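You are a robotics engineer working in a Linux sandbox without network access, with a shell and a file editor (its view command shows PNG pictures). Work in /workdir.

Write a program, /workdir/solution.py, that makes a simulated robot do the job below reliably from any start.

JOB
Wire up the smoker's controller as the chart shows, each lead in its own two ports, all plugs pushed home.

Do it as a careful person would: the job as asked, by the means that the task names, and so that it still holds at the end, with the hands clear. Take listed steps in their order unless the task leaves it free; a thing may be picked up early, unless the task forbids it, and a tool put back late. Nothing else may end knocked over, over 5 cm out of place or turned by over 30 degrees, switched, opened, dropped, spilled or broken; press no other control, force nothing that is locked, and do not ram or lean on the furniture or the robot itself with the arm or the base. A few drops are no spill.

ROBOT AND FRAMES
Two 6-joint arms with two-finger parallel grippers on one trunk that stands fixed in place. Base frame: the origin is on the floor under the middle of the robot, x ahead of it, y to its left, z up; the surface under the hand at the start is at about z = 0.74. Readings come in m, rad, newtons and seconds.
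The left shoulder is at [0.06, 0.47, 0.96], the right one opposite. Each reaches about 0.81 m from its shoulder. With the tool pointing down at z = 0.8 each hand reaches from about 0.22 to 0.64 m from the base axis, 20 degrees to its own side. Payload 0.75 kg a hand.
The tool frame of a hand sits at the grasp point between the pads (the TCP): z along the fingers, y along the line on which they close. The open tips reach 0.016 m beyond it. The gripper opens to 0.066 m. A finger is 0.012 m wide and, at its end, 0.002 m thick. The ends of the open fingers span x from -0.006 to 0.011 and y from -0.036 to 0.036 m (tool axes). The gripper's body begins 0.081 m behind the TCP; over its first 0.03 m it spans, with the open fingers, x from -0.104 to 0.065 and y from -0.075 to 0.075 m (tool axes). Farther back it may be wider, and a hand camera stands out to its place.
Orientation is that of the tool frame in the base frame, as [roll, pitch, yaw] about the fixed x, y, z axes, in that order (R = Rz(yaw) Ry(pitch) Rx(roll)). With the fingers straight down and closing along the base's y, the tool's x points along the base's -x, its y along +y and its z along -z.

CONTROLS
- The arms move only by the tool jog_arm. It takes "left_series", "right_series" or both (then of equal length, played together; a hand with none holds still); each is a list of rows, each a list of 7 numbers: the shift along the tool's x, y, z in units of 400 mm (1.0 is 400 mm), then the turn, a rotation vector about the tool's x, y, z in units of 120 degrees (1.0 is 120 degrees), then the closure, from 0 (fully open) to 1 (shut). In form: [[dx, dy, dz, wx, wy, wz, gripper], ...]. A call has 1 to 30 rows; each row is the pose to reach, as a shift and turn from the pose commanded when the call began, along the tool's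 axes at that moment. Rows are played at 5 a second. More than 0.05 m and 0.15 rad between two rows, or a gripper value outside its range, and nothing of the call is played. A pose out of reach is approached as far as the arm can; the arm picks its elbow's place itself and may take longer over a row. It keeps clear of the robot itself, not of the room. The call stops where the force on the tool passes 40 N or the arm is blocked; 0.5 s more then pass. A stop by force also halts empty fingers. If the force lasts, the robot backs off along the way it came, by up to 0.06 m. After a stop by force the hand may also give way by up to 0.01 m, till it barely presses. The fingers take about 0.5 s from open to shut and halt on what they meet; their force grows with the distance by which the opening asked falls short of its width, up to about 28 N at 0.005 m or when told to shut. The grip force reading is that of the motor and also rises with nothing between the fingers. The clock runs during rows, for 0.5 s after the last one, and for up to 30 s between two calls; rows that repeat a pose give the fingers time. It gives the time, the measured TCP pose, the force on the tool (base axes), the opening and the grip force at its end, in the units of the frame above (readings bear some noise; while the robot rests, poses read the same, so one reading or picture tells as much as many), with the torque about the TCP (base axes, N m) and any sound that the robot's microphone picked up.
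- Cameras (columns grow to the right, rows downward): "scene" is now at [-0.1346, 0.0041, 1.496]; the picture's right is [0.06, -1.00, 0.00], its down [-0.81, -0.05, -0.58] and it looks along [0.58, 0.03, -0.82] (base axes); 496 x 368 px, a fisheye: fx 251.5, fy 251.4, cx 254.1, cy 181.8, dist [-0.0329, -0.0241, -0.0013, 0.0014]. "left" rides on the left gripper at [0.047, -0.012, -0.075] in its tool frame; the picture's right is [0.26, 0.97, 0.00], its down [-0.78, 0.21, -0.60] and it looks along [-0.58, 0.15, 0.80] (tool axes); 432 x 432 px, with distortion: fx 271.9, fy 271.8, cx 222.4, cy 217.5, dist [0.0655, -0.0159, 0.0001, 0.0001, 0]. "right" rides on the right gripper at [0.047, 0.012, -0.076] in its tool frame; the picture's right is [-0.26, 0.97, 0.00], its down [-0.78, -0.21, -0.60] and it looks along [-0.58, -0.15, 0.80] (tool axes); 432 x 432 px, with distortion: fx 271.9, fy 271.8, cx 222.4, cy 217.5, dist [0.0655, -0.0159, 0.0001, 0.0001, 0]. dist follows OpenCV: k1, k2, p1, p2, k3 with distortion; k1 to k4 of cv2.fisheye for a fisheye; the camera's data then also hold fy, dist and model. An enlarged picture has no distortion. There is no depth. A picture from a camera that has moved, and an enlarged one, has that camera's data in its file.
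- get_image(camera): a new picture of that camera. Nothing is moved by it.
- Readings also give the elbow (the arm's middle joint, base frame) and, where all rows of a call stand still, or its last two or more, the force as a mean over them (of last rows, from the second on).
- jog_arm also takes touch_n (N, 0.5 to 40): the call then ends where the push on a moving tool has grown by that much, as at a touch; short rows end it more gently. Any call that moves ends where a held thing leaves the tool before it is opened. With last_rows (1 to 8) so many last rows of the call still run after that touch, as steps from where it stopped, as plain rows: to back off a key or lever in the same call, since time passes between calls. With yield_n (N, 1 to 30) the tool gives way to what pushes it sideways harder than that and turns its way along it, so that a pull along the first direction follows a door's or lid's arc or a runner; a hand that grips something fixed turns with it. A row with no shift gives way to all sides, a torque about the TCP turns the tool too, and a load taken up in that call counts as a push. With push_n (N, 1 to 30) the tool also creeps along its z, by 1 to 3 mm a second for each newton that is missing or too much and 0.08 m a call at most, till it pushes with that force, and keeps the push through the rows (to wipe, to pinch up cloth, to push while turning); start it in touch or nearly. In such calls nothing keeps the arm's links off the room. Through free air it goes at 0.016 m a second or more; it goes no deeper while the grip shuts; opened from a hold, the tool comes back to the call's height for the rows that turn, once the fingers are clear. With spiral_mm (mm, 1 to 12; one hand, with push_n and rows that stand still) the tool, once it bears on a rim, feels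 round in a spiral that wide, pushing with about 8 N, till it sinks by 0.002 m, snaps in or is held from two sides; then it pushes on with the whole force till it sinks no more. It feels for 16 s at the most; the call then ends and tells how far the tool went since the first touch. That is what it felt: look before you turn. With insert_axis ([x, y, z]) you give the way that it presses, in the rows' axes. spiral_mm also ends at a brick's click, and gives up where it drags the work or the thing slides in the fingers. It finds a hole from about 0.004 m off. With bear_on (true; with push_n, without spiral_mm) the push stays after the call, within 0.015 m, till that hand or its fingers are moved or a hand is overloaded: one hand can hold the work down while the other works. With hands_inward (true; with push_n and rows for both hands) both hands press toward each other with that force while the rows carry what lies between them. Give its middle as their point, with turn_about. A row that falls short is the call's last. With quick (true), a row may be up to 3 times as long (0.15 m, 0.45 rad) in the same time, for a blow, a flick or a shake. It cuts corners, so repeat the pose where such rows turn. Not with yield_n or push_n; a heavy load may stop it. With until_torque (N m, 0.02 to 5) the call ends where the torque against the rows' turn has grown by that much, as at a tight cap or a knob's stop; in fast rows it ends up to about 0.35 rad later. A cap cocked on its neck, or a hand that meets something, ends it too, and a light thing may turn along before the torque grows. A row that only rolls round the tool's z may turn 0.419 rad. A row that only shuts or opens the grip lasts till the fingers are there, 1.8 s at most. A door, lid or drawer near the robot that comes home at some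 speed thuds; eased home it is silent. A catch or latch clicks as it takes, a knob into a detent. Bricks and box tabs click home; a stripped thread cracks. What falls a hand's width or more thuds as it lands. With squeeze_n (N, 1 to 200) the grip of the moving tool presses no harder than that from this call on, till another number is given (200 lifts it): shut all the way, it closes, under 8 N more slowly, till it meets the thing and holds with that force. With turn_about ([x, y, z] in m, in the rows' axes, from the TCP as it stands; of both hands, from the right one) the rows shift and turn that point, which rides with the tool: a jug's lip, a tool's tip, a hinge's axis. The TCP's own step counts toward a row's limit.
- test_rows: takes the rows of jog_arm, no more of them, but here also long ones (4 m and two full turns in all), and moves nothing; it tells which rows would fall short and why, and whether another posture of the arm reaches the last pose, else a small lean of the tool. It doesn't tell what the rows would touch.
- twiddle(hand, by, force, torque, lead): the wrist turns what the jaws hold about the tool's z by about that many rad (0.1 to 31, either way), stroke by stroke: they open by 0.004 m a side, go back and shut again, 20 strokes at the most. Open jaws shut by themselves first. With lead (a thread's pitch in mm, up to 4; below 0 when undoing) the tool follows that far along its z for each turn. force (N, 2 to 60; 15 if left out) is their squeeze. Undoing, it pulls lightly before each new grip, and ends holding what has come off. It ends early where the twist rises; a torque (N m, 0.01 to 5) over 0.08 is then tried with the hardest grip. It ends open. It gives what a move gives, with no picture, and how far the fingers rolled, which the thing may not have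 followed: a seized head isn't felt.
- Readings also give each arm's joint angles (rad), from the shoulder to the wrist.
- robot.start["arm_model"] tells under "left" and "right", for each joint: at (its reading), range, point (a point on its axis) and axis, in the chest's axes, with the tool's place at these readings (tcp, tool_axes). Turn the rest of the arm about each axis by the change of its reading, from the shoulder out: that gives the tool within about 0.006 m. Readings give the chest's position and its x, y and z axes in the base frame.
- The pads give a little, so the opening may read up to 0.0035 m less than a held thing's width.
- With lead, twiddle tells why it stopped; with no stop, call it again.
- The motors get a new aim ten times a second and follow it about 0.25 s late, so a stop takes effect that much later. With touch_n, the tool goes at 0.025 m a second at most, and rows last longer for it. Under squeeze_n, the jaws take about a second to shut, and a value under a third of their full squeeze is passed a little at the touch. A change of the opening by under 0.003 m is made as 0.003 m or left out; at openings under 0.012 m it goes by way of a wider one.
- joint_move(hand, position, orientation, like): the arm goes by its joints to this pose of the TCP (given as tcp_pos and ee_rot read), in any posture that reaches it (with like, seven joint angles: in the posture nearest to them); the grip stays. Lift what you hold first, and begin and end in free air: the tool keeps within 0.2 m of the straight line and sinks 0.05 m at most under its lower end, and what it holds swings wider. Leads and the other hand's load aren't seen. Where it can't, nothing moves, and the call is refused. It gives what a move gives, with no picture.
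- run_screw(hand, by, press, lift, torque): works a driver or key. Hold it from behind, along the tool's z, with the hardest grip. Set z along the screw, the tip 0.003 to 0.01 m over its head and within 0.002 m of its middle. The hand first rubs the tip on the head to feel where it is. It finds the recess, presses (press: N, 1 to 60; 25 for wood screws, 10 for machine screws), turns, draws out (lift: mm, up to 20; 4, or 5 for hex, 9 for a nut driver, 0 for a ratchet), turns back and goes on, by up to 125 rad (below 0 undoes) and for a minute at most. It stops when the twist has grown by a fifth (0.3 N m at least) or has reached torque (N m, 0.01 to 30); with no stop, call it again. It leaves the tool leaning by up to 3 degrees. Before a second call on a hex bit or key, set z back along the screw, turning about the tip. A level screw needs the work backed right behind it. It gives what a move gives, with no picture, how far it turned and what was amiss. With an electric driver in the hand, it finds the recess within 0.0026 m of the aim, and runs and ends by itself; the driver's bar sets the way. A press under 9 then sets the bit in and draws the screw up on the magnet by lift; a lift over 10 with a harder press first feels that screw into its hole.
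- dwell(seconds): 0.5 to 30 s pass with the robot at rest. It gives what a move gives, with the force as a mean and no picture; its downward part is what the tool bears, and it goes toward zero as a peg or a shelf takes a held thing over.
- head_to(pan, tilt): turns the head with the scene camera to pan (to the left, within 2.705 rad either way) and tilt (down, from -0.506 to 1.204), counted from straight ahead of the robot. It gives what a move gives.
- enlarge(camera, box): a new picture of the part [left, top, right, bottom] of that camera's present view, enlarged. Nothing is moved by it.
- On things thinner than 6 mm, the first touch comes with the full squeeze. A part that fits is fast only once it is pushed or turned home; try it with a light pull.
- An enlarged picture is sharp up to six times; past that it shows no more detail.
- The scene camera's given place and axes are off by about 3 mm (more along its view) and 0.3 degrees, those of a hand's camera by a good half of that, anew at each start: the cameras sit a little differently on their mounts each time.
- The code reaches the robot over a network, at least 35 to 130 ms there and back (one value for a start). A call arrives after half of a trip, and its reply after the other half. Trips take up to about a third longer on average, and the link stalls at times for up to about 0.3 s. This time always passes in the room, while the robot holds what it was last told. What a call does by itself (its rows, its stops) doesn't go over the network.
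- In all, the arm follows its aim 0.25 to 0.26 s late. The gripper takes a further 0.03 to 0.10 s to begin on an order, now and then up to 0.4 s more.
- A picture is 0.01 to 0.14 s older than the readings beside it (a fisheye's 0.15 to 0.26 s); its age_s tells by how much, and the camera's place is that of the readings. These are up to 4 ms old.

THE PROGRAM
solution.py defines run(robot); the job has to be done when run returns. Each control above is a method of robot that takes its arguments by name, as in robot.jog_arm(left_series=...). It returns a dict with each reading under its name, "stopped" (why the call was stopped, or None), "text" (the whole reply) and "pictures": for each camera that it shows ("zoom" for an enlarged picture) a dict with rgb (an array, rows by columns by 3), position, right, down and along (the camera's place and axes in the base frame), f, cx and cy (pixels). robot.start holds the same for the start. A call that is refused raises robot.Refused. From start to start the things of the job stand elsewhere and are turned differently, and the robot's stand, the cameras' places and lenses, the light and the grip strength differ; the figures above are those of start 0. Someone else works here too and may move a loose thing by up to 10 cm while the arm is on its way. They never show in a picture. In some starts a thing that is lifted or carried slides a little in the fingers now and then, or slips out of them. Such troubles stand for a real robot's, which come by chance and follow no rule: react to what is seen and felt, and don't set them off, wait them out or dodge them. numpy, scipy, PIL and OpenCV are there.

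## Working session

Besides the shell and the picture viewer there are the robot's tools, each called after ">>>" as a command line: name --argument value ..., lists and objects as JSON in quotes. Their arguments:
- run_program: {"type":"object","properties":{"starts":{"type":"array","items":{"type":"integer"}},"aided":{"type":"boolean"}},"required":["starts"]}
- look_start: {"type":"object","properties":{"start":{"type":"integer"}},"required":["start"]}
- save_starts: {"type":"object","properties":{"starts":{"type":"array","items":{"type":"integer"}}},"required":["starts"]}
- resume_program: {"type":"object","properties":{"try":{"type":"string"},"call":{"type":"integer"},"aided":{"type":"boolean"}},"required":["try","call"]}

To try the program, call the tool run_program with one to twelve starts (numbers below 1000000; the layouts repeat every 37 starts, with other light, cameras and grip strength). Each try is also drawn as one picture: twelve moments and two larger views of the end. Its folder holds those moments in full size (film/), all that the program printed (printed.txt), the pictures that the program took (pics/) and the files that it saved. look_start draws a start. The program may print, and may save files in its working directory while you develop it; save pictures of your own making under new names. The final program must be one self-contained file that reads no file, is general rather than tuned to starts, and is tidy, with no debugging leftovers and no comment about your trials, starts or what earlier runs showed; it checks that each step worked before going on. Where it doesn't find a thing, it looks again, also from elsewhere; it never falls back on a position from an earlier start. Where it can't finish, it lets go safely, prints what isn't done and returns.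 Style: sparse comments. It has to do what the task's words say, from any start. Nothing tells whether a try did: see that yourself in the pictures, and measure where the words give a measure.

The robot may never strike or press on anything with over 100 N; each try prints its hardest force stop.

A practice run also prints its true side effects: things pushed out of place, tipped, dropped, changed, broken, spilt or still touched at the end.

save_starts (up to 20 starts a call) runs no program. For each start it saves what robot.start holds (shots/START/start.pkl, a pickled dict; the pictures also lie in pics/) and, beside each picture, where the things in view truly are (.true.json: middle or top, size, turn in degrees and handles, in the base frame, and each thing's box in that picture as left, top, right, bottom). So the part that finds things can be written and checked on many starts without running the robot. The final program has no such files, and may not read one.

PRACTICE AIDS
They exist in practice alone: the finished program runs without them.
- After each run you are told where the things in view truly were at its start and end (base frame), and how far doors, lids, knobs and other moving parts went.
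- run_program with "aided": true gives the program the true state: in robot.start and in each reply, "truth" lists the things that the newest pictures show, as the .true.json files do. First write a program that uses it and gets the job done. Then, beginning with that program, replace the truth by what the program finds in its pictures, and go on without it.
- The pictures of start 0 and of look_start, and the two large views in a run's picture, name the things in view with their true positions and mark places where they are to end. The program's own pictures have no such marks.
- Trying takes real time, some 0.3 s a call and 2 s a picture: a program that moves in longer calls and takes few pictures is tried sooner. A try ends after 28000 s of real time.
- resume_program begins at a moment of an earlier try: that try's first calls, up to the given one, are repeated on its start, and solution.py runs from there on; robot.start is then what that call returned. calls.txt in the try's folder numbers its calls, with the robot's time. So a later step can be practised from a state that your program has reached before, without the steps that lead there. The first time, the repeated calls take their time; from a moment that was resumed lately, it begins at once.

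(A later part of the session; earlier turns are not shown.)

```bash
cd /workdir; sed -n 1,420p src/09_job.py
```

```text
# The job

VIEWS = ((15, 38, True, 0.22), (55, 30, True, 0.2), (-15, 35, True, 0.21), (-40, 8, False, 0.2),
         (-30, 28, False, 0.19), (10, 15, False, 0.19), (-85, 35, True, 0.205))
AHEAD = 0.028  # a plug waits this far in front of its port
APPROACHES = (0.018, 0.0, -0.014)  # and comes down this far in front of it, in turn
TRAILING = ((0.22, 0.285, 0.1), (0.09, 0.225, 0.6), (0, 0.135, 1))  # way back, height and wrist's turn as a lead is laid out
RINGS = np.array([[0.00364, 0.0026], [0.00355, 0.002554]])  # radii of wide and narrow ports, on a box and on the controller
GIVE = -0.0005  # how far below the lid a pin that rests on it is read to be
TOUCH = 9.5  # the upward force that tells of the fingertips on the table
NARROWEST = 0.0115  # the least opening that a held plug reads
PROUD = (0.0015, 0.0009)  # seen this far above home, a plug in a box or in the controller is pressed again
ENTERED, HOME = 0.0062, 0.0009  # the gap under a plug whose pin is in, and under one that is home


class Job:
    def __init__(self, robot):
        self.robot, self.mishaps = robot, (Trouble, robot.Refused, ValueError, cv2.error)
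        self.arms = {hand: Arm(robot, hand) for hand in SIDE}
        self.board = self.room = self.wiring = None
        self.loose, self.strands, self.covered, self.urgency = {}, {}, {}, {}
        self.failures, self.shifts, self.raked, self.sought, self.trail, self.sighted = [], [], [], [], [], []
        self.doubted, self.seatings, self.heights, self.pressed = set(), [0] * len(PORTS), {}, []

    def park(self, arm):
        goal = arm.solve(placed(leaning(0, 0, False), np.zeros(3), [0.3, 0.54 * SIDE[arm.hand], 1.04]))
        if np.abs(goal - arm.q).max() > 0.1:
            self.room.travel(arm, goal) if self.room else arm.follow([goal])

    def scene(self, pts=None, pad=0):
        if pts is None:
            view = self.wide = View(self.robot.get_image(camera='scene')['pictures']['scene'])
            self.white = white_point(view.rgb)
        else:
            view = View(self.robot.enlarge(camera='scene', box=self.wide.box(pts, pad))['pictures']['zoom'])
        view.white = self.white
        if self.board:
            view.T = view.given @ self.board.camera_error
        return view

    def turn_head(self, pan, tilt):
        self.robot.head_to(pan=pan, tilt=tilt)
        self.robot.dwell(seconds=0.5)
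        return self.scene()

    def find_board(self):
        for arm in self.arms.values():
            self.park(arm)
        for pan, tilt in ((0, 0.85), (0.15, 0.75), (-0.15, 0.95), (0, 0.65)):
            fit, T = spot_board(self.turn_head(pan, tilt))
            if fit > 0.5:
                try:
                    self.board = Board(T, [self.scene(apply(T, [0.03, y, BOX_TOP]), 44) for y in (0.235, 0, -0.235)])
                except Trouble:
                    continue
                self.wide.T = self.wide.given @ self.board.camera_error
                self.room = Room(self.board)
                return
        raise Trouble('the board was not found')

    def read_wiring(self):
        for pan, tilt in ((0, 0.85), (0, 0.5), (-0.4, 0.65), (0.4, 0.65)):
            self.turn_head(pan, tilt)
            for y in (0, -0.25, 0.25):
                wide = self.scene(apply(self.board.T, [[0.25, y - 0.33, 0.87], [0.25, y + 0.33, 0.87]]))
                rows = stripes(wide, self.board)
                if len(rows) >= 3:
                    ends = np.array([uv for _, uv in rows])
                    ends += (ends[:, 1:] - ends[:, :1]) * [[-0.25], [0.75]]
                    self.wiring = read_chart(self.scene(wide.eye + wide.rays(ends), 8), self.board)
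                if self.wiring:
                    for box, port in self.wiring.values():
                        self.board.pins[port] = self.board.pins[box]
                    return self.turn_head(0, 0.85)
        raise Trouble('the chart could not be read')

    def viewpoint(self, arm, azimuth, tilt, camera_up, distance):
        side = SIDE[arm.hand]
        eye = inv(arm.T) @ arm.camera(arm.q)
        point = apply(eye, unit(arm.lens.sights(arm.lens.size * [0.52, 0.3])) * distance)
        for y in np.arange(0.1, 0.3, 0.02):
            target = apply(self.board.T, [0.02, y * side, BOX_TOP])
            T = placed(leaning(rad(azimuth) * side, rad(tilt), camera_up), point, target)
            q = arm.solve(T, 0.15)
            if q is not None and q[2] > 0.6 and min(self.room.clearance(arm.hand, T, SPAN)) > (0.03 if arm.sightings else 0.05):
                return q
        return None

    def calibrate(self, arm):
        for spec in VIEWS:
            q = self.viewpoint(arm, *spec)
            if q is None:
                continue
            self.room.travel(arm, q, 0.03 if len(arm.sightings) > 1 else 0.05)
            arm.play([], hold=1)
            view = arm.look()
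            if len(arm.sightings) < 2:
                rough_place(view, self.board)
            covariance = locate(view, self.board, (0.02, 0.08), (0.016, 0.006, 0.002), 0.7)
            if covariance is not None:
                arm.learn(view, covariance)
        if len(arm.sightings) < 4:
            raise Trouble(f'the {arm.hand} camera does not find the board')
        say(arm.hand, len(arm.sightings), np.round(np.degrees(arm.fix[:6]), 2), np.round(arm.fix[6:] * 1000, 1))
        self.park(arm)

    def rested(self, view, plug):
        """Raise a plug along the line of sight to whatever it lies on."""
        for known in self.sighted[::-1]:
            near = norm(view.behind(known.centre, LYING) - plug.centre) < 0.018
            if known.colour == plug.colour and near and known.axis @ plug.axis > 0.8:
                return known
        for block in [UNIT, *BOXES, BASE]:
            centre = view.behind(plug.centre, block[4] + RADIUS)
            if within(self.board.local(centre), block):
                return Plug(plug.colour, centre, plug.axis, plug.fit - 0.1)
        if within(self.board.local(plug.centre - plug.axis * BODY / 2), BASE):
            return Plug(plug.colour, view.behind(plug.centre, LYING + 0.008), plug.axis - UP * 0.4, plug.fit - 0.1)
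        return plug

    def overview(self):
        front, middle = self.board.T[:2, 3]
        return [self.scene([front - 0.09, middle + y, LYING] + STAR * [0.18, 0.21, 0], 2) for y in (0.4, 0, -0.4)]

    def survey(self, views):
        """Find the loose plugs and the cables on the table."""
        cells = grid(0.17, self.board.T[0, 3] + 0.13, -0.85, 0.85, 0.001, LYING)
        local = self.board.local(cells)
        img = mosaic(views, cells)[0] / views[0].white
        img[within(local, (0.075, 1, -0.39, 0.39)) | ~within(local, TABLETOP)] = 0
        masks = {colour: lead_mask(img, colour) for colour in COLOURS}
        for colour, mask in masks.items():
            standing = [views[0].behind(self.board.ports[i] + UP * BODY / 2, LYING) for i in self.wiring[colour] if i in self.room.seated]
            self.loose[colour] = [self.rested(views[0], p) for p in spot_plugs(mask, cells, colour)
                                  if all(norm(p.centre - s) > 0.025 for s in standing)][:3]
            self.strands[colour] = views[0].behind(cells[(mask > 0.5) & ~within(local, (-0.03, 1, -0.36, 0.36))][::3], CABLE)
            self.covered[colour] = crossings_under(masks, colour)
        say('survey', *[f'{c[:3]}{self.covered[c]}:' + ','.join(f'{p.centre[0]:.3f}/{p.centre[1]:.3f}/{np.degrees(bearing(p.axis)):.0f}/{p.fit:.2f}' for p in self.loose[c]) for c in COLOURS if self.loose[c]])

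    def brink(self, pts):
        """How far points lie from the table's front edge."""
        return self.board.local(pts)[..., 0] - TABLETOP[0]

    def search(self, colours):
        """Look over the table with the hands' cameras till a move with one of these leads is found."""
        for arm in self.arms.values():
            arm.fingers(SPAN)
            for x, y in product((-0.2, -0.05), (0.55, 0.3, 0.05)):
                point = apply(arm.mount, [0, 0, 0.3])
                target = [self.board.T[0, 3] + x, y * SIDE[arm.hand], TABLE]
                poses = [arm.solve(placed(leaning(rad(azimuth) * SIDE[arm.hand], rad(tilt), False), point, target), 0.1)
                         for tilt in (-30, -15, 0) for azimuth in (0, -40, 40)]
                if free := [q for q in poses if q is not None and self.room.margins(arm, q, SPAN).min() > 0.04]:
                    self.room.travel(arm, free[0])
                    known = dict(self.strands)
                    self.survey([arm.look()])
                    self.strands = {colour: np.vstack([pts, self.strands[colour]]) for colour, pts in known.items()}
                    self.loose = {colour: self.loose[colour] for colour in colours}
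                    if move := self.choose(False):
                        self.park(arm)
                        return move
            self.park(arm)
        return None

    def sight(self, arm, plug, spread):
        """The plug as the hand's camera sees it, if it still is within the spread of where it was."""
        view = arm.look(plug.centre + spread * STAR, 6)
        found, pin = [], self.board.pins[self.wiring[plug.colour][0]]
        for z in np.unique(np.maximum(plug.centre[2] + np.array([-0.02, 0, 0.02, 0.04]), min(plug.centre[2], LYING))):
            middle = view.behind(plug.centre, z)
            cells = grid(-spread, spread, -spread, spread, 0.001, 0) + middle
            img = view.sample(cells, blur(view.rgb, 0.0004 * view.f / norm(middle - view.eye)))[0] / view.white
            found += spot_plugs(lead_mask(img, plug.colour), cells, plug.colour)
        fits = [] if plug.fit < 1 else [fit_plug(view, plug, lambda p: resting(p, pin))]
        if found:
            guess = max(found, key=lambda p: p.fit - 3 * norm((p.centre - plug.centre)[:2]) + 0.1 * p.axis @ plug.axis)
            propped = Plug(plug.colour, view.behind(guess.centre, guess.centre[2] + 0.006), guess.axis - UP * 0.4)
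            fits += [fit_plug(view, start, lambda p: resting(p, pin)) for start in (guess, propped)]
        seen = max(fits, key=lambda p: p.fit - 0.08 * abs(p.axis[2]) + 0.1 * p.axis @ plug.axis, default=None)
        if seen is None or seen.fit < 0.4:
            raise Trouble(f'the {plug.colour} plug is not in plain view where it was')
        say(' sight', len(found), seen.fit, seen.centre, seen.axis)
        return Plug(plug.colour, seen.centre, seen.axis, 1.0)

    def in_hand(self, arm, held):
        """The held plug, in tool axes, as the hand's camera sees it now."""
        if arm.width < 0.004:
            raise Trouble(f'the {held.colour} plug has slipped out')
        view = arm.look(held.moved(arm.T).rims(), 26)
        tool = arm.tool(view.q)

        def fitted(centre, axis):
            def pinched(p):
                p = p.moved(inv(tool))
                return np.r_[(p.centre - held.centre) / 0.006, (p.axis - axis) / [0.2, 0.05, 0.2]]

            return fit_plug(view, Plug(held.colour, centre, axis).moved(tool), pinched, among_leads=among_leads).moved(inv(tool))

        def likely(p):
            return p.fit - 0.6 * norm(p.axis - held.axis) - 12 * norm(p.centre - held.centre)

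        for among_leads in (False, True):
            fits = []
            for slide, turn in ((0, 0), (0.005, 0), (-0.005, 0), (0, 0.3), (0, -0.3), (0.01, 0), (-0.01, 0)):
                fits.append(fitted(held.centre + held.axis * slide, ry(turn) @ held.axis))
                if fits[-1].fit > 0.55 and norm(fits[-1].centre - held.centre - held.axis * slide) < 0.002:
                    break
            seen = max(fits, key=likely)
            # a lean toward the camera has nearly the outline of the same lean away from it
            line = unit((seen.centre - apply(inv(tool), view.eye)) * [1, 0, 1])
            seen = max(seen, fitted(seen.centre, seen.axis - 2 * line * (seen.axis @ line)), key=likely)
            if seen.fit > 0.5 or norm(seen.centre - held.centre) < 0.002:
                break
        say(' in hand', len(fits), seen.fit, seen.centre * 1000, np.degrees(np.arcsin(seen.axis[1:])), arm.width)
        if seen.fit < 0.25:
            raise Trouble(f'the {held.colour} plug is not seen in the fingers')
        return seen

    def carry(self, arm, path, step=0.03):
        self.trail += [arm.q] + list(path[:-1])
        arm.follow(path, step)

    def grasp(self, grip):
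        arm, plug, planner = grip.arm, grip.plug, Planner(self)
        self.room.travel(arm, arm.reach(lifted(grip_pose(plug, grip.tilt, grip.yaw, grip.flip, grip.roll), 0.08)))
        arm.fingers(0.04)
        for spread, height in ((0.06, 0.03), (0.036, 0.011), (0.03, 0)):
            self.sighted = [known for known in self.sighted if known is not plug]
            plug = self.sight(arm, plug, spread)
            self.sighted.append(plug)
            if height > 0.02:
                planned, grip = grip, planner.grip(arm, plug, grip.tilt, grip.flip, spare=0.001, rolls=side_leans(grip.tilt))
                if grip.cost > planned.cost + 4:
                    raise Trouble(f'the {plug.colour} plug lies otherwise than it seemed')
                arm.closure = 1 - grip.opening / SPAN
            goal = grip_pose(plug, grip.tilt, grip.yaw, grip.flip, grip.roll)
            if planner.crowding(arm, lifted(goal, 0.002), grip.opening - 0.003, -0.002) >= NEVER:
                raise Trouble(f'the {plug.colour} plug has moved')
            if not height:
                arm.settle(lifted(goal, 0.01), 0.002, 2)
            arm.line(lifted(goal, height), 0.02 if height else 0.005)
        if arm.borne < TOUCH:
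            arm.settle(goal, 0.0015, 1)
        if arm.borne > TOUCH:
            arm.line(shifted(arm.T, UP * 0.0012), free=False)
        say(' down', np.degrees([grip.tilt, grip.yaw, grip.roll]), grip.opening, twist(goal, arm.T)[:3] * 1000, arm.reply[arm.hand + '_force'])
        self.sighted = [known for known in self.sighted if known.colour != plug.colour]
        self.pinch(arm, plug.colour, grip.opening)
        self.carry(arm, arm.slide([np.clip(self.board.T[0, 3] - 0.15 - plug.centre[0], -0.015, 0.015), 0, 0.05]), 0.02)
        return self.in_hand(arm, gripped(plug.colour, grip.tilt, grip.flip))

    def pinch(self, arm, colour, opening):
        arm.fingers(0, 4)
        if not NARROWEST < arm.width < 0.0144:
            arm.fingers(opening)
            raise Trouble(f'the fingers did not shut on the {colour} plug alone')

    def rake(self, grip):
        arm, tip, way = grip.arm, grip.plug.centre, grip.plug.axis
        T = rake_pose(tip, way, grip.yaw)
        self.raked.append(tip)
        self.room.travel(arm, arm.reach(shifted(T, -T[:3, 2] * 0.08)))
        arm.fingers(0)
        arm.settle(shifted(T, -T[:3, 2] * 0.02))
        arm.line(T, 0.005, free=False)
        say(' rake', np.degrees(grip.yaw), twist(T, arm.T)[:3] * 1000, arm.reply[arm.hand + '_force'])
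        arm.line(shifted(T, way * RAKE), 0.008, free=False)
        say(' raked', twist(T, arm.T)[:3] * 1000, arm.reply[arm.hand + '_force'])

    def take_seated(self, grip):
        """Shut the fingers on a plug that stands in a port; gives its place in the fingers."""
        arm, azimuth, held = grip.arm, grip.yaw, gripped(grip.plug.colour, grip.tilt)
        plug, T = grip.plug, upright(held, azimuth, grip.plug.face)
        self.room.travel(arm, arm.reach(shifted(T, -T[:3, 2] * 0.06)), 0.012)
        arm.fingers(RELEASE + 0.004)
        for back in (0.035, 0.018, 0):
            plug = self.standing(arm, plug, grip.plug.face - UP * 0.001)
            goal = shifted(upright(held, azimuth, plug.face), -T[:3, 2] * back)
            arm.line(goal, 0.01)
        arm.settle(goal, 0.0015, 1)
        self.pinch(arm, plug.colour, RELEASE)
        return held

    def press_again(self, move):
        """Push home a plug that its neighbours' leads have drawn up a little."""
        say('PRESS', self.robot.n, move.port)
        arm, held = move.grip.arm, self.take_seated(move.grip)
        self.push(arm, held, move.azimuth, held.moved(arm.T).face - UP * 0.002, (11, 15, 19))
        arm.fingers(RELEASE)
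        self.standing(arm, move.grip.plug, move.grip.plug.face)  # dev

    def unplug(self, grip):
        arm, held = grip.arm, self.take_seated(grip)
        port = int(norm(self.board.ports - grip.plug.face, axis=1).argmin())
        self.doubted.add(port)
        start = arm.T
        for force in (8, 11, 14, 17, 20, 24):
            with suppress(Trouble):  # the jerk as it comes out may end the call
                arm.press(shifted(start, UP * (max(arm.T[2, 3] - start[2, 3], 0) + 0.002)), held.centre, UP * force)
            say(' pull', force, twist(start, arm.T)[:3] * 1000, arm.reply[arm.hand + '_force'], arm.width, arm.heard)
            if out := 'pop' in arm.heard or arm.T[2, 3] > start[2, 3] + 0.009:
                break
        arm.relax()
        if not out or arm.width < NARROWEST:
            raise Trouble(f'the {held.colour} plug does not come out in the fingers')
        arm.line(shifted(start, UP * 0.03), 0.008, free=False)
        del self.room.seated[port]
        self.doubted.discard(port)
        arm.line(shifted(start, [-AHEAD, 0, 0.042]))
        self.trail = [arm.slide([-0.05, 0, -0.035])[-1], arm.slide([-0.05, 0, 0])[-1]]
        return self.in_hand(arm, held)

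    def standing(self, arm, plug, mouth):
        """A seated plug as the hand's camera sees it; its mirror image in the lid is ruled out by the mouth's height."""
        view = arm.look(plug.rims(), 30)

        def erect(p):
            return np.r_[(p.centre - plug.centre) / 0.008, p.axis[:2] / 0.03, max(mouth[2] - 0.0007 - p.face[2], 0) / 0.0001]

        middle, aside = mouth + UP * BODY / 2, view.T[:3, 0] * 0.005
        starts = [plug.centre, middle, middle + UP * 0.004, middle + UP * 0.009, middle + aside, middle - aside]
        seen = max((fit_plug(view, Plug(plug.colour, start, -UP), erect) for start in starts), key=lambda p: p.fit)
        say(' stands', seen.fit, (seen.face - mouth) * 1000)
        if seen.fit < 0.3 or norm((seen.face - mouth)[:2]) > 0.01:
            raise Trouble(f'the {plug.colour} plug is not seen in its port')
        return seen

    def hover(self, arm, held, port, azimuth):
        """The joints that hold the plug in front of its port, at the azimuth that suits the actual grip."""
        planner = Planner(self)
        cost, azimuth = min((planner.stance(arm, held, port, az) + 6 * (az - azimuth) ** 2, az) for az in rad(np.arange(-60, 61, 5)))
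        if cost >= NEVER or held.axis[2] < 0.35 and port >= 6:  # the camera would see the dark lid edge-on
            raise Trouble(f'the {held.colour} plug sits badly in the fingers')
        return arm.reach(upright(held, azimuth, self.board.ports[port] + [-AHEAD, 0, 0.042])), azimuth

    def hoist(self, arm, held):
        """Where to raise a plug so that its lead leaves the table."""
        plug = held.moved(arm.T)
        top, front = plug.centre - plug.axis * 0.05, self.board.T[0, 3]
        return np.array([max(np.clip(top[0], front - 0.17, front - 0.12), 0.3), top[1], TABLE + 0.34])

    def lay_over(self, arm, held, port, azimuth, lay):
        """Lift the lead clear, then lower it so that its free plug comes to lie out from the port."""
        goal, azimuth = self.hover(arm, held, port, azimuth)
        base, out = self.board.ports[port] * [1, 1, 0] + UP * TABLE, heading(lay)
        closing = upright(held, azimuth, np.zeros(3))[:3, 1]
        side = np.sign(closing @ out)

        def raised(toward, lean, swing, reach):
            return arm.solve(dangling(held, azimuth, swing, toward, lean, (base + out * reach) * [1, 1, 0] + UP * ALOFT))

        def hangs_free(path):
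            down = np.array([-arm.tool(q)[2, :3] for q in path])
            behind, aside = down @ np.cross(held.axis, [0, -1, 0]), down[:, 1] * side
            return not np.any((behind > 0.12) & (aside < 0.3 * behind))

        for reach, swing, via, lean in product((0.17, 0.15, 0.13), SWINGS, (None, 45, 0), LEANS):
            high = first = raised(out, lean, swing, reach)
            if via is not None:
                first = raised(unit(heading(azimuth) + closing * side * np.tan(rad(via))), lean, swing, reach)
            if high is None or first is None:
                continue
            path = arm.sweep(arm.q, held.centre, [(self.hoist(arm, held), 0.5)], first)
            path += [] if via is None else arm.sweep(first, held.centre, [], high)
            route = [(base + out * 0.9 * reach + UP * 0.24, 0.1), (base + out * 0.55 * reach + UP * 0.16, 0.7)]
            descent = arm.sweep(high, held.centre, route, goal)
            if hangs_free(path + descent) and self.room.passable(arm, [arm.q] + path + descent, arm.width, 0.008):
                say(' lay', via, round(np.degrees(lean)), round(np.degrees(swing)), reach, len(path), len(descent))
                self.carry(arm, path)
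                self.carry(arm, descent, 0.018)
                return azimuth
        raise Trouble(f'no way was found to carry the {held.colour} lead')

    def in_front(self, point):
        return apply(self.board.T, np.minimum(self.board.local(point), [-0.1, 9, 9]))

    def bring_over(self, arm, held, port, azimuth):
        """Carry a plug whose other end is in, within the length of its lead."""
        goal, azimuth = self.hover(arm, held, port, azimuth)
        anchor = self.board.ports[sum(self.wiring[held.colour]) - port] + UP * BODY / 2
        longest = max(norm(held.moved(arm.tool(goal)).centre - anchor), 0.25)

        def tethered(point):
            return anchor + (point - anchor) * min(1, longest / norm(point - anchor))

        here = held.moved(arm.T).centre
        near = tethered(self.board.ports[port] + UP * 0.06 - heading(azimuth / 2) * 0.07)
        for height, share in ((0.13, 0.5), (0.16, 0.5), (0.13, 0.2), (0.16, 0.85), (0.2, 0.3), (0.2, 0.7)):
            turning = tethered(self.in_front((0.8 * here + 0.2 * near) * [1, 1, 0] + UP * (TABLE + height)))
            path = arm.sweep(arm.q, held.centre, [(turning, share), (near, 1)], goal)
            if (max(norm(held.moved(arm.tool(q)).centre - anchor) for q in path) < max(longest, norm(here - anchor)) + 0.008
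                    and self.room.passable(arm, [arm.q] + path, arm.width, 0.008)):
                say(' bring', height, share, len(path))
                self.carry(arm, path, 0.022)
                return azimuth
        raise Trouble(f'no way was found to carry the {held.colour} plug')

    def lower(self, arm, held, T, paths):
        """Carry a plug to a pose on the table by the first of these paths that is free."""
        for path in paths:
            if self.room.passable(arm, [arm.q] + path, arm.width, 0.008):
                self.carry(arm, path, 0.022)
                return arm.line(shifted(T, UP * 0.001), 0.01)
        raise Trouble(f'no way was found to move the {held.colour} plug')

    def set_down(self, arm, held, flip):
        """Lay a plug where it can be taken well; a loose lead is lifted clear, and let go only well on the table."""
        cost, T = Planner(self).resting_place(arm, held, flip)
        if cost >= NEVER:
            raise Trouble(f'no place was found for the {held.colour} plug')
        plug, here, goal = held.moved(T), held.moved(arm.T).centre, arm.reach(shifted(T, UP * 0.04))
        say(' set down', cost, plug.centre, plug.axis)
        if len(self.open_ports(held.colour)) == 1:
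            middle = self.in_front((here + plug.centre) * [0.5, 0.5, 0] + UP * max(here[2], LYING + 0.05))
            self.lower(arm, held, T, (arm.sweep(arm.q, held.centre, [(middle + UP * lift, share)], goal)
                                      for lift in (0, 0.04, 0.08) for share in (0.5, 0.1, 0.9)))
        else:
            high, stretch = trailing(arm, held, T)
            route = [(plug.centre - plug.axis * back * stretch + UP * height, share) for back, height, share in TRAILING]
```

```bash
cd /workdir; sed -n 420,760p src/09_job.py
```

```text
            route = [(plug.centre - plug.axis * back * stretch + UP * height, share) for back, height, share in TRAILING]
            descent = arm.sweep(high, held.centre, route, goal)
            for _ in range(3):
                self.lower(arm, held, T, (arm.sweep(arm.q, held.centre, [(self.hoist(arm, held), share)], high) + descent
                                          for share in (0.5, 0.1, 0.9)))
                self.trail = []
                self.survey(self.overview())
                say(' brink', stretch, np.sort(self.brink(self.strands[held.colour]))[SPECK:SPECK + 1])
                if np.sum(self.brink(self.strands[held.colour]) < 0.065) < SPECK:
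                    break
        arm.fingers(0.03)
        self.shifts.append(plug)

    def see_mouth(self, arm, port, mouth, reach):
        """The port's place as this arm, in its present posture, has to aim at it, and the weight of that sighting."""
        view = arm.look(mouth + (reach + 0.006) * STAR, 12)
        fit, seen = find_ring(view, mouth, RINGS[int(port >= 6), int(self.board.pins[port] > 0.012)], port >= 6, reach)
        say(' ring', fit, (seen - self.board.ports[port]) * 1000)
        return [(seen, fit ** 8)] if fit > 0.55 and norm(seen - mouth) < 1.5 * reach else []

    def push(self, arm, held, azimuth, mouth, forces):
        """Push ever harder while the pin sinks; tells whether the plug snapped home."""
        heard, spot, pin = '', mouth, self.board.pins[self.wiring[held.colour][0]]
        face = held.moved(arm.T).face - mouth
        for force in forces:
            arm.press(upright(held, azimuth, spot + UP * max(face[2] - 0.002, 0)), held.centre, -UP * force)
            heard += arm.heard
            before, face = face, held.moved(arm.T).face - mouth
            say('  push', force, face * 1000, arm.reply[arm.hand + '_force'], arm.heard)
            entering = face[2] < (pin - 0.001 if force < 8 else max(ENTERED, before[2] - 0.0012))
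            if 'snap' in heard or not entering or face[2] < -0.003 or norm(face[:2]) > 0.004:
                break
            spot = mouth + face * [1, 1, 0]
        arm.relax()
        return 'snap' in heard + arm.heard

    def enter(self, arm, held, port, azimuth):
        """Come in low, under other leads, and dab the pin on the likeliest spots till it goes in."""
        pin, mouth, seen, stalled = self.board.pins[port], self.board.ports[port], [], False

        def look(reach):
            seen.extend(self.see_mouth(arm, port, mouth, reach))
            return np.average([place for place, _ in seen[-3:]], 0, [weight for _, weight in seen[-3:]]) if seen else mouth

        def tip():
            plug = held.moved(arm.T)
            return plug.face + plug.axis * pin - mouth

        def entered():
            return tip()[2] < ENTERED - pin and norm(tip()[:2]) < 0.006

        for aside in (0, 0.015, -0.015):
            if not seen:
                arm.settle(upright(held, azimuth, mouth + [-AHEAD, aside, 0.042]), 0.01, 1)
                mouth = look(0.012)
        ahead = APPROACHES[self.seatings[port] % len(APPROACHES)]
        arm.follow([arm.reach(upright(held, azimuth, mouth + [-ahead, 0, z])) for z in (0.042, pin + 0.007)], 0.02)
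        spots = grid(-0.005, 0.005, -0.005, 0.005, 0.0005, 0)
        untried, touches = np.ones(spots.shape[:2]), []
        for dab in range(14):
            # a lid that is met lower than it looked also lies farther along the line of sight
            likely = heading(azimuth) * np.clip(-1.3 * (np.median(touches or GIVE) - GIVE), -0.003, 0.003)
            aim = spots.reshape(-1, 3)[blur(untried / (1 + (norm(spots - likely, axis=2) / 0.0015) ** 2) ** 2, 2).argmax()]
            arm.settle(upright(held, azimuth, mouth + aim + UP * (pin + 0.007)), 0.003, 1)
            if dab % 2 == 0:
                mouth, held = look(0.008), self.in_hand(arm, held)
            above = upright(held, azimuth, mouth + aim + UP * (pin + 0.003))
            arm.line(above)
            if norm((tip() - aim)[:2]) > 0.0012:
                arm.line(above)
            arm.line(shifted(above, -UP * 0.006), 0.003, free=False)
            say(' dab', aim[:2] * 1000, tip() * 1000)
            if norm((tip() - aim)[:2]) < 0.0022 or tip()[2] < -0.003:
                if self.push(arm, held, azimuth, mouth + aim, (7, 11, 15)):
                    return held, mouth, True
                if entered():
                    held = self.in_hand(arm, held)
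                if entered():
                    spot = mouth + tip() * [0.5, 0.5, 0]
                    arm.line(upright(held, azimuth, spot + UP * (pin + tip()[2])), free=False)
                    snapped = self.push(arm, held, azimuth, spot, (12, 16, 20, 24))
                    held = held if snapped else self.in_hand(arm, held)
                    if snapped or entered() and (stalled or tip()[2] < 0.002 - pin):
                        return held, mouth, snapped
                    stalled = True
                elif tip()[2] > -0.0035:
                    touches.append(tip()[2])
            untried *= 1 - 0.8 * np.exp(-(norm((spots - 0.6 * tip() - 0.4 * aim)[..., :2], axis=2) / 0.0014) ** 4)
            arm.line(shifted(arm.T, UP * (0.006 - min(tip()[2], 0))), free=False)
        raise Trouble(f'the {held.colour} plug does not enter its port')

    def insert(self, arm, held, port, azimuth):
        held = self.in_hand(arm, held)
        goal, azimuth = self.hover(arm, held, port, azimuth)
        if np.abs(goal - arm.q).max() > 0.1:
            self.carry(arm, arm.sweep(arm.q, held.centre, [], goal), 0.015)
        self.trail.append(arm.q)
        held, mouth, snapped = self.enter(arm, held, port, azimuth)
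        self.trail, self.room.seated[port] = [], held.colour
        self.doubted.add(port)
        self.seatings[port] += 1
        self.heights.pop(port, None)
        plug = held.moved(arm.T)
        arm.fingers(RELEASE)
        plug = self.standing(arm, plug, mouth)
        if not snapped and plug.face[2] - mouth[2] > HOME:
            by_shoulder = Plug(held.colour, PINCH + held.axis * (BODY / 2 + 0.007), held.axis)
            arm.settle(upright(by_shoulder, azimuth, plug.face))
            arm.fingers(0, 4)
            snapped = self.push(arm, by_shoulder, azimuth, plug.face * [1, 1, 0] + UP * mouth[2], (11, 15, 19))
            arm.fingers(RELEASE)
            plug = self.standing(arm, plug, mouth)
        say(' seated', snapped, (plug.face - mouth) * 1000, plug.axis)
        if plug.face[2] - mouth[2] < HOME + 0.0007 * snapped:
            self.doubted.discard(port)

    def put_back(self, arm):
        """Lay whatever is still held where it came from, by the way it came."""
        trail, self.trail = self.trail, []
        if trail and arm.closure > 0.9 and arm.width > 0.004:
            arm.relax()
            arm.follow(arm.slide(UP * 0.025), 0.015, free=False)
            arm.follow(trail[np.abs(np.array(trail) - arm.q).sum(1).argmin()::-1], 0.022)

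    def withdraw(self, arm):
        """Let go and take the hand out of the way; where it catches on a lead, go back and leave another way."""
        with suppress(Trouble):
            self.put_back(arm)
        if arm.closure > 0.9:
            arm.fingers(RELEASE)
        start, back = arm.q, -arm.T[:3, 2]
        for attempt in (0, 2, 3, 4):
            try:
                if attempt:
                    arm.follow([start], 0.015, free=False)
                if arm.T[2, 3] < 0.9:
                    ways = [back * 0.11, back * 0.07, UP * 0.06, back * [0.09, 0.09, 0], back * 0.03]
                    paths = [arm.slide(way) for way in ways[attempt:] + ways[:attempt]]
                    free = [path for path in paths if self.room.passable(arm, [arm.q] + path, arm.width, 0.004)]
                    arm.follow(free[0] if free else arm.slide(UP * 0.06), 0.02)
                return self.park(arm)
            except Trouble as trouble:
                print(f'Leaving another way: {trouble}.')
        raise Trouble(f'the {arm.hand} hand does not get clear')

    def setbacks(self, arm, plug, tilt, yaw):
        """What doubt about this plug, and earlier failures with it, add to the cost of a grip."""
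        cost = 2 * ramp(plug.fit, 0.8, 0.55) if plug.fit else 0
        for grip in (move.grip for move in self.failures):
            if grip.plug.colour == plug.colour and norm(grip.plug.centre - plug.centre) < 0.012:
                cost += 1 + 2 * (grip.arm is arm and grip.tilt == tilt) + (grip.arm is arm and grip.yaw == yaw)
        return cost

    def refusals(self, arm, tilt, port):
        return sum(0.7 + 0.7 * (move.grip.tilt == tilt) for move in self.failures if move.grip.arm is arm and move.port == port)

    def rank(self):
        """How much harder each lead would get by waiting till all others are in."""
        for colour in self.wiring:
            costs = []
            for others in ({}, {i: c for c in self.wiring if c != colour for i in self.wiring[c]}):
                self.room.seated = others
                planner = Planner(self)
                costs.append(min(planner.fresh(arm, colour) for arm in self.arms.values()))
            self.urgency[colour] = min(costs[1] - costs[0], 8)
        self.room.seated = {}

    def open_ports(self, colour):
        return [i for i in self.wiring[colour] if i not in self.room.seated]

    def crossings(self, colour):
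        """How much this lead, once in, would lie in the way of ports that are still open; a taut one cannot give way."""
        low, high = sorted(PORTS[self.wiring[colour], 1])
        weight = 3 if high - low > 0.25 else 1
        return sum(weight if i >= 6 else 0.3 for i, port in enumerate(PORTS) if low < port[1] < high and i not in self.room.seated)

    def entanglement(self, colour):
        """The cost of lifting a lead from under others; they get dragged, which is worst at the table's edge."""
        if not self.covered[colour] or not len(self.strands[colour]):
            return 0
        gaps = [np.sort(self.brink(pts))[SPECK] for other, pts in self.strands.items()
                if other != colour and len(self.open_ports(other)) == 2 and len(pts) > SPECK
                and cdist(pts, self.strands[colour]).min() < 0.008]
        return 2.5 * min(self.covered[colour], 2) + 12 * np.clip((0.13 - min(gaps, default=1)) / 0.09, 0, 1)

    def choose(self, undo=True):
        planner, moves = Planner(self), []
        for port in self.doubted if undo else ():
            if self.seatings[port] < 6 and (move := Planner(self).retake(port, len(self.open_ports(self.room.seated[port])) == 1)):
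                return move
        for colour, plugs in self.loose.items():
            ports = self.open_ports(colour)
            move = planner.next_step(plugs, ports) if ports else None
            if len(ports) == 1:
                if undo and price(move) > 12:
                    move = Planner(self).retake(sum(self.wiring[colour]) - ports[0], True) or move
                moves.append(move and move._replace(cost=move.cost - 9))
            elif move:
                extra = self.entanglement(colour) + self.crossings(colour) - self.urgency[colour]
                moves.append(move._replace(cost=move.cost + extra))
        say('options', *[f'{m.grip.plug.colour[:3]}:{m.cost:.1f}' for m in moves if m])
        return cheapest(moves)

    def next_move(self):
        """Leads that the head cannot see may lie at the table's edge, so they are sought before another is begun."""
        self.survey(self.overview())
        move = self.choose()
        unseen = [colour for colour, plugs in self.loose.items()
                  if self.open_ports(colour) and self.sought.count(colour) < 2 and all(plug.fit < 0.7 for plug in plugs)]
        if move and unseen and len(self.room.seated) % 2 == 0 and not self.doubted:
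            self.sought += unseen
            say('seeking', *unseen)
            return self.search(unseen) or move
        return move or self.search(COLOURS) or Planner(self).rake()

    def perform(self, move):
        arm, seated = move.grip.arm, move.grip.plug.axis[2] < -0.99
        say('MOVE', self.robot.n, arm.hand, move.grip.plug.colour, move.grip.plug.centre[:2], 'port', move.port, np.degrees([move.grip.tilt, move.grip.yaw, move.azimuth or 0, (move.lay or np.pi) - np.pi]), move.grip.flip, 'UNPLUG' * int(seated) + 'ROLL' * bool(move.grip.roll))
        if not move.grip.opening:
            return self.rake(move.grip)
        held = self.unplug(move.grip) if seated else self.grasp(move.grip)
        weak = norm(np.cross(held.centre - PINCH, held.axis)) > 0.0065 or abs(held.axis[1]) > 0.11
        if weak and len(self.open_ports(held.colour)) == 2:
            raise Trouble(f'the {held.colour} plug is held by the very tips')
        if weak or move.port is None:
            self.set_down(arm, held, move.grip.flip)
        elif move.lay is not None:
            self.insert(arm, held, move.port, self.lay_over(arm, held, move.port, move.azimuth, move.lay))
        else:
            self.insert(arm, held, move.port, move.azimuth if seated else self.bring_over(arm, held, move.port, move.azimuth))

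    def in_port(self, view, colour, port):
        """How well a plug is seen to stand in a port, by its outline or at least its colour, and how far above home."""
        place = self.board.ports[port] + UP * BODY / 2

        def erect(p):
            return np.r_[(p.centre - place) / [0.0001, 0.001, 0.01], p.axis[:2] / 0.02]

        fits = [fit_plug(view, Plug(colour, place + UP * z, -UP), erect, (0.002, 0.001, 0.0005)) for z in (0, 0.004, 0.008)]
        seen = next(p for p in fits if p.fit > max(other.fit for other in fits) - 0.06)
        shown = view.sample(place + grid(-0.004, 0.004, -0.004, 0.004, 0.001, 0), view.masks[colour])[0]
        return max(seen.fit, shown.mean() / 2), seen.centre[2] - place[2]

    def inspect(self):
        """Look which plugs stand in their ports, and how deep; more strictly after a jerk."""
        upset = any(arm.upset for arm in self.arms.values())
        for arm in self.arms.values():
            arm.upset = False
        report = []  # dev
        for y in (0.235, 0, -0.235):
            view = self.scene(apply(self.board.T, [0, y, BOX_TOP + 0.02]), 40)
            for colour, i in ((c, i) for c, ports in self.wiring.items() for i in ports if abs(PORTS[i, 1] - y) < 0.12):
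                fit, height = self.in_port(view, colour, i)
                report += [f'{i}:{fit:.2f}/{height * 1000:.1f}'] * bool(i in self.room.seated or fit > 0.2)  # dev
                if i not in self.room.seated:
                    if fit > 0.55:
                        self.room.seated[i] = colour
                        self.doubted.add(i)
                elif fit < 0.2:
                    print(f'The {colour} plug has come out of its port.')
                    del self.room.seated[i]
                    self.doubted.discard(i)
                elif fit > 0.55:
                    before = self.heights.setdefault(i, [])
                    usual = max(np.median(before or 0.0005), -0.0004)
                    if height > usual + (0.0012 if upset else 0.002 if fit > 0.65 else 0.003):
                        self.doubted.add(i)
                    before.append(height)
        say('inspect', *report)

    def last_touch(self):
        """The move that presses on the plug that stands the most proud, if any does."""
        for port in sorted(self.heights, key=lambda i: -self.heights[i][-1]):
            if self.heights[port][-1] > PROUD[port >= 6] and self.pressed.count(port) < 2:
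                self.pressed.append(port)
                if move := Planner(self).retake(port, False):
                    return move
        return None

    def wire(self):
        for _ in range(48):
            mark(self)
            self.inspect()
            done = len(self.room.seated) == len(PORTS) and not self.doubted
            move = self.last_touch() if done else self.next_move()
            if move is None and done:
                return
            if move is None:
                raise Trouble('no way was found to take what is left')
            try:
                (self.press_again if done else self.perform)(move)
            except self.mishaps as trouble:
                print(f'Trying again: {trouble}.')
                self.failures.append(move)
            self.withdraw(move.grip.arm)
        raise Trouble('too many tries failed')

    def prepare(self):
        self.find_board()
        self.read_wiring()
        for arm in self.arms.values():
            self.calibrate(arm)
        self.rank()
        say(self.board.T[:2, 3], self.wiring, self.board.pins[:6], np.array(list(self.urgency.values())))

    def let_go(self):
        for arm in self.arms.values():
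            with suppress(*self.mishaps):
                if self.room:
                    self.withdraw(arm)
            with suppress(*self.mishaps):
                arm.fingers(max(arm.width, RELEASE))

    def report(self):
        if not self.wiring:
            return print('Not done: no lead is plugged in.')
        for colour, ports in self.wiring.items():
            for port in ports:
                if port not in self.room.seated or port in self.doubted:
                    print(f"Not done: the {colour} plug is not home in {'the controller' if port >= 6 else 'its box'}.")


def run(robot):
    job = Job(robot)
    try:
        job.prepare()
        job.wire()
        print('All six leads are plugged in as the chart shows.')
    except job.mishaps as trouble:
        print(f'Stopping: {trouble}.')
        job.let_go()
        job.report()
```

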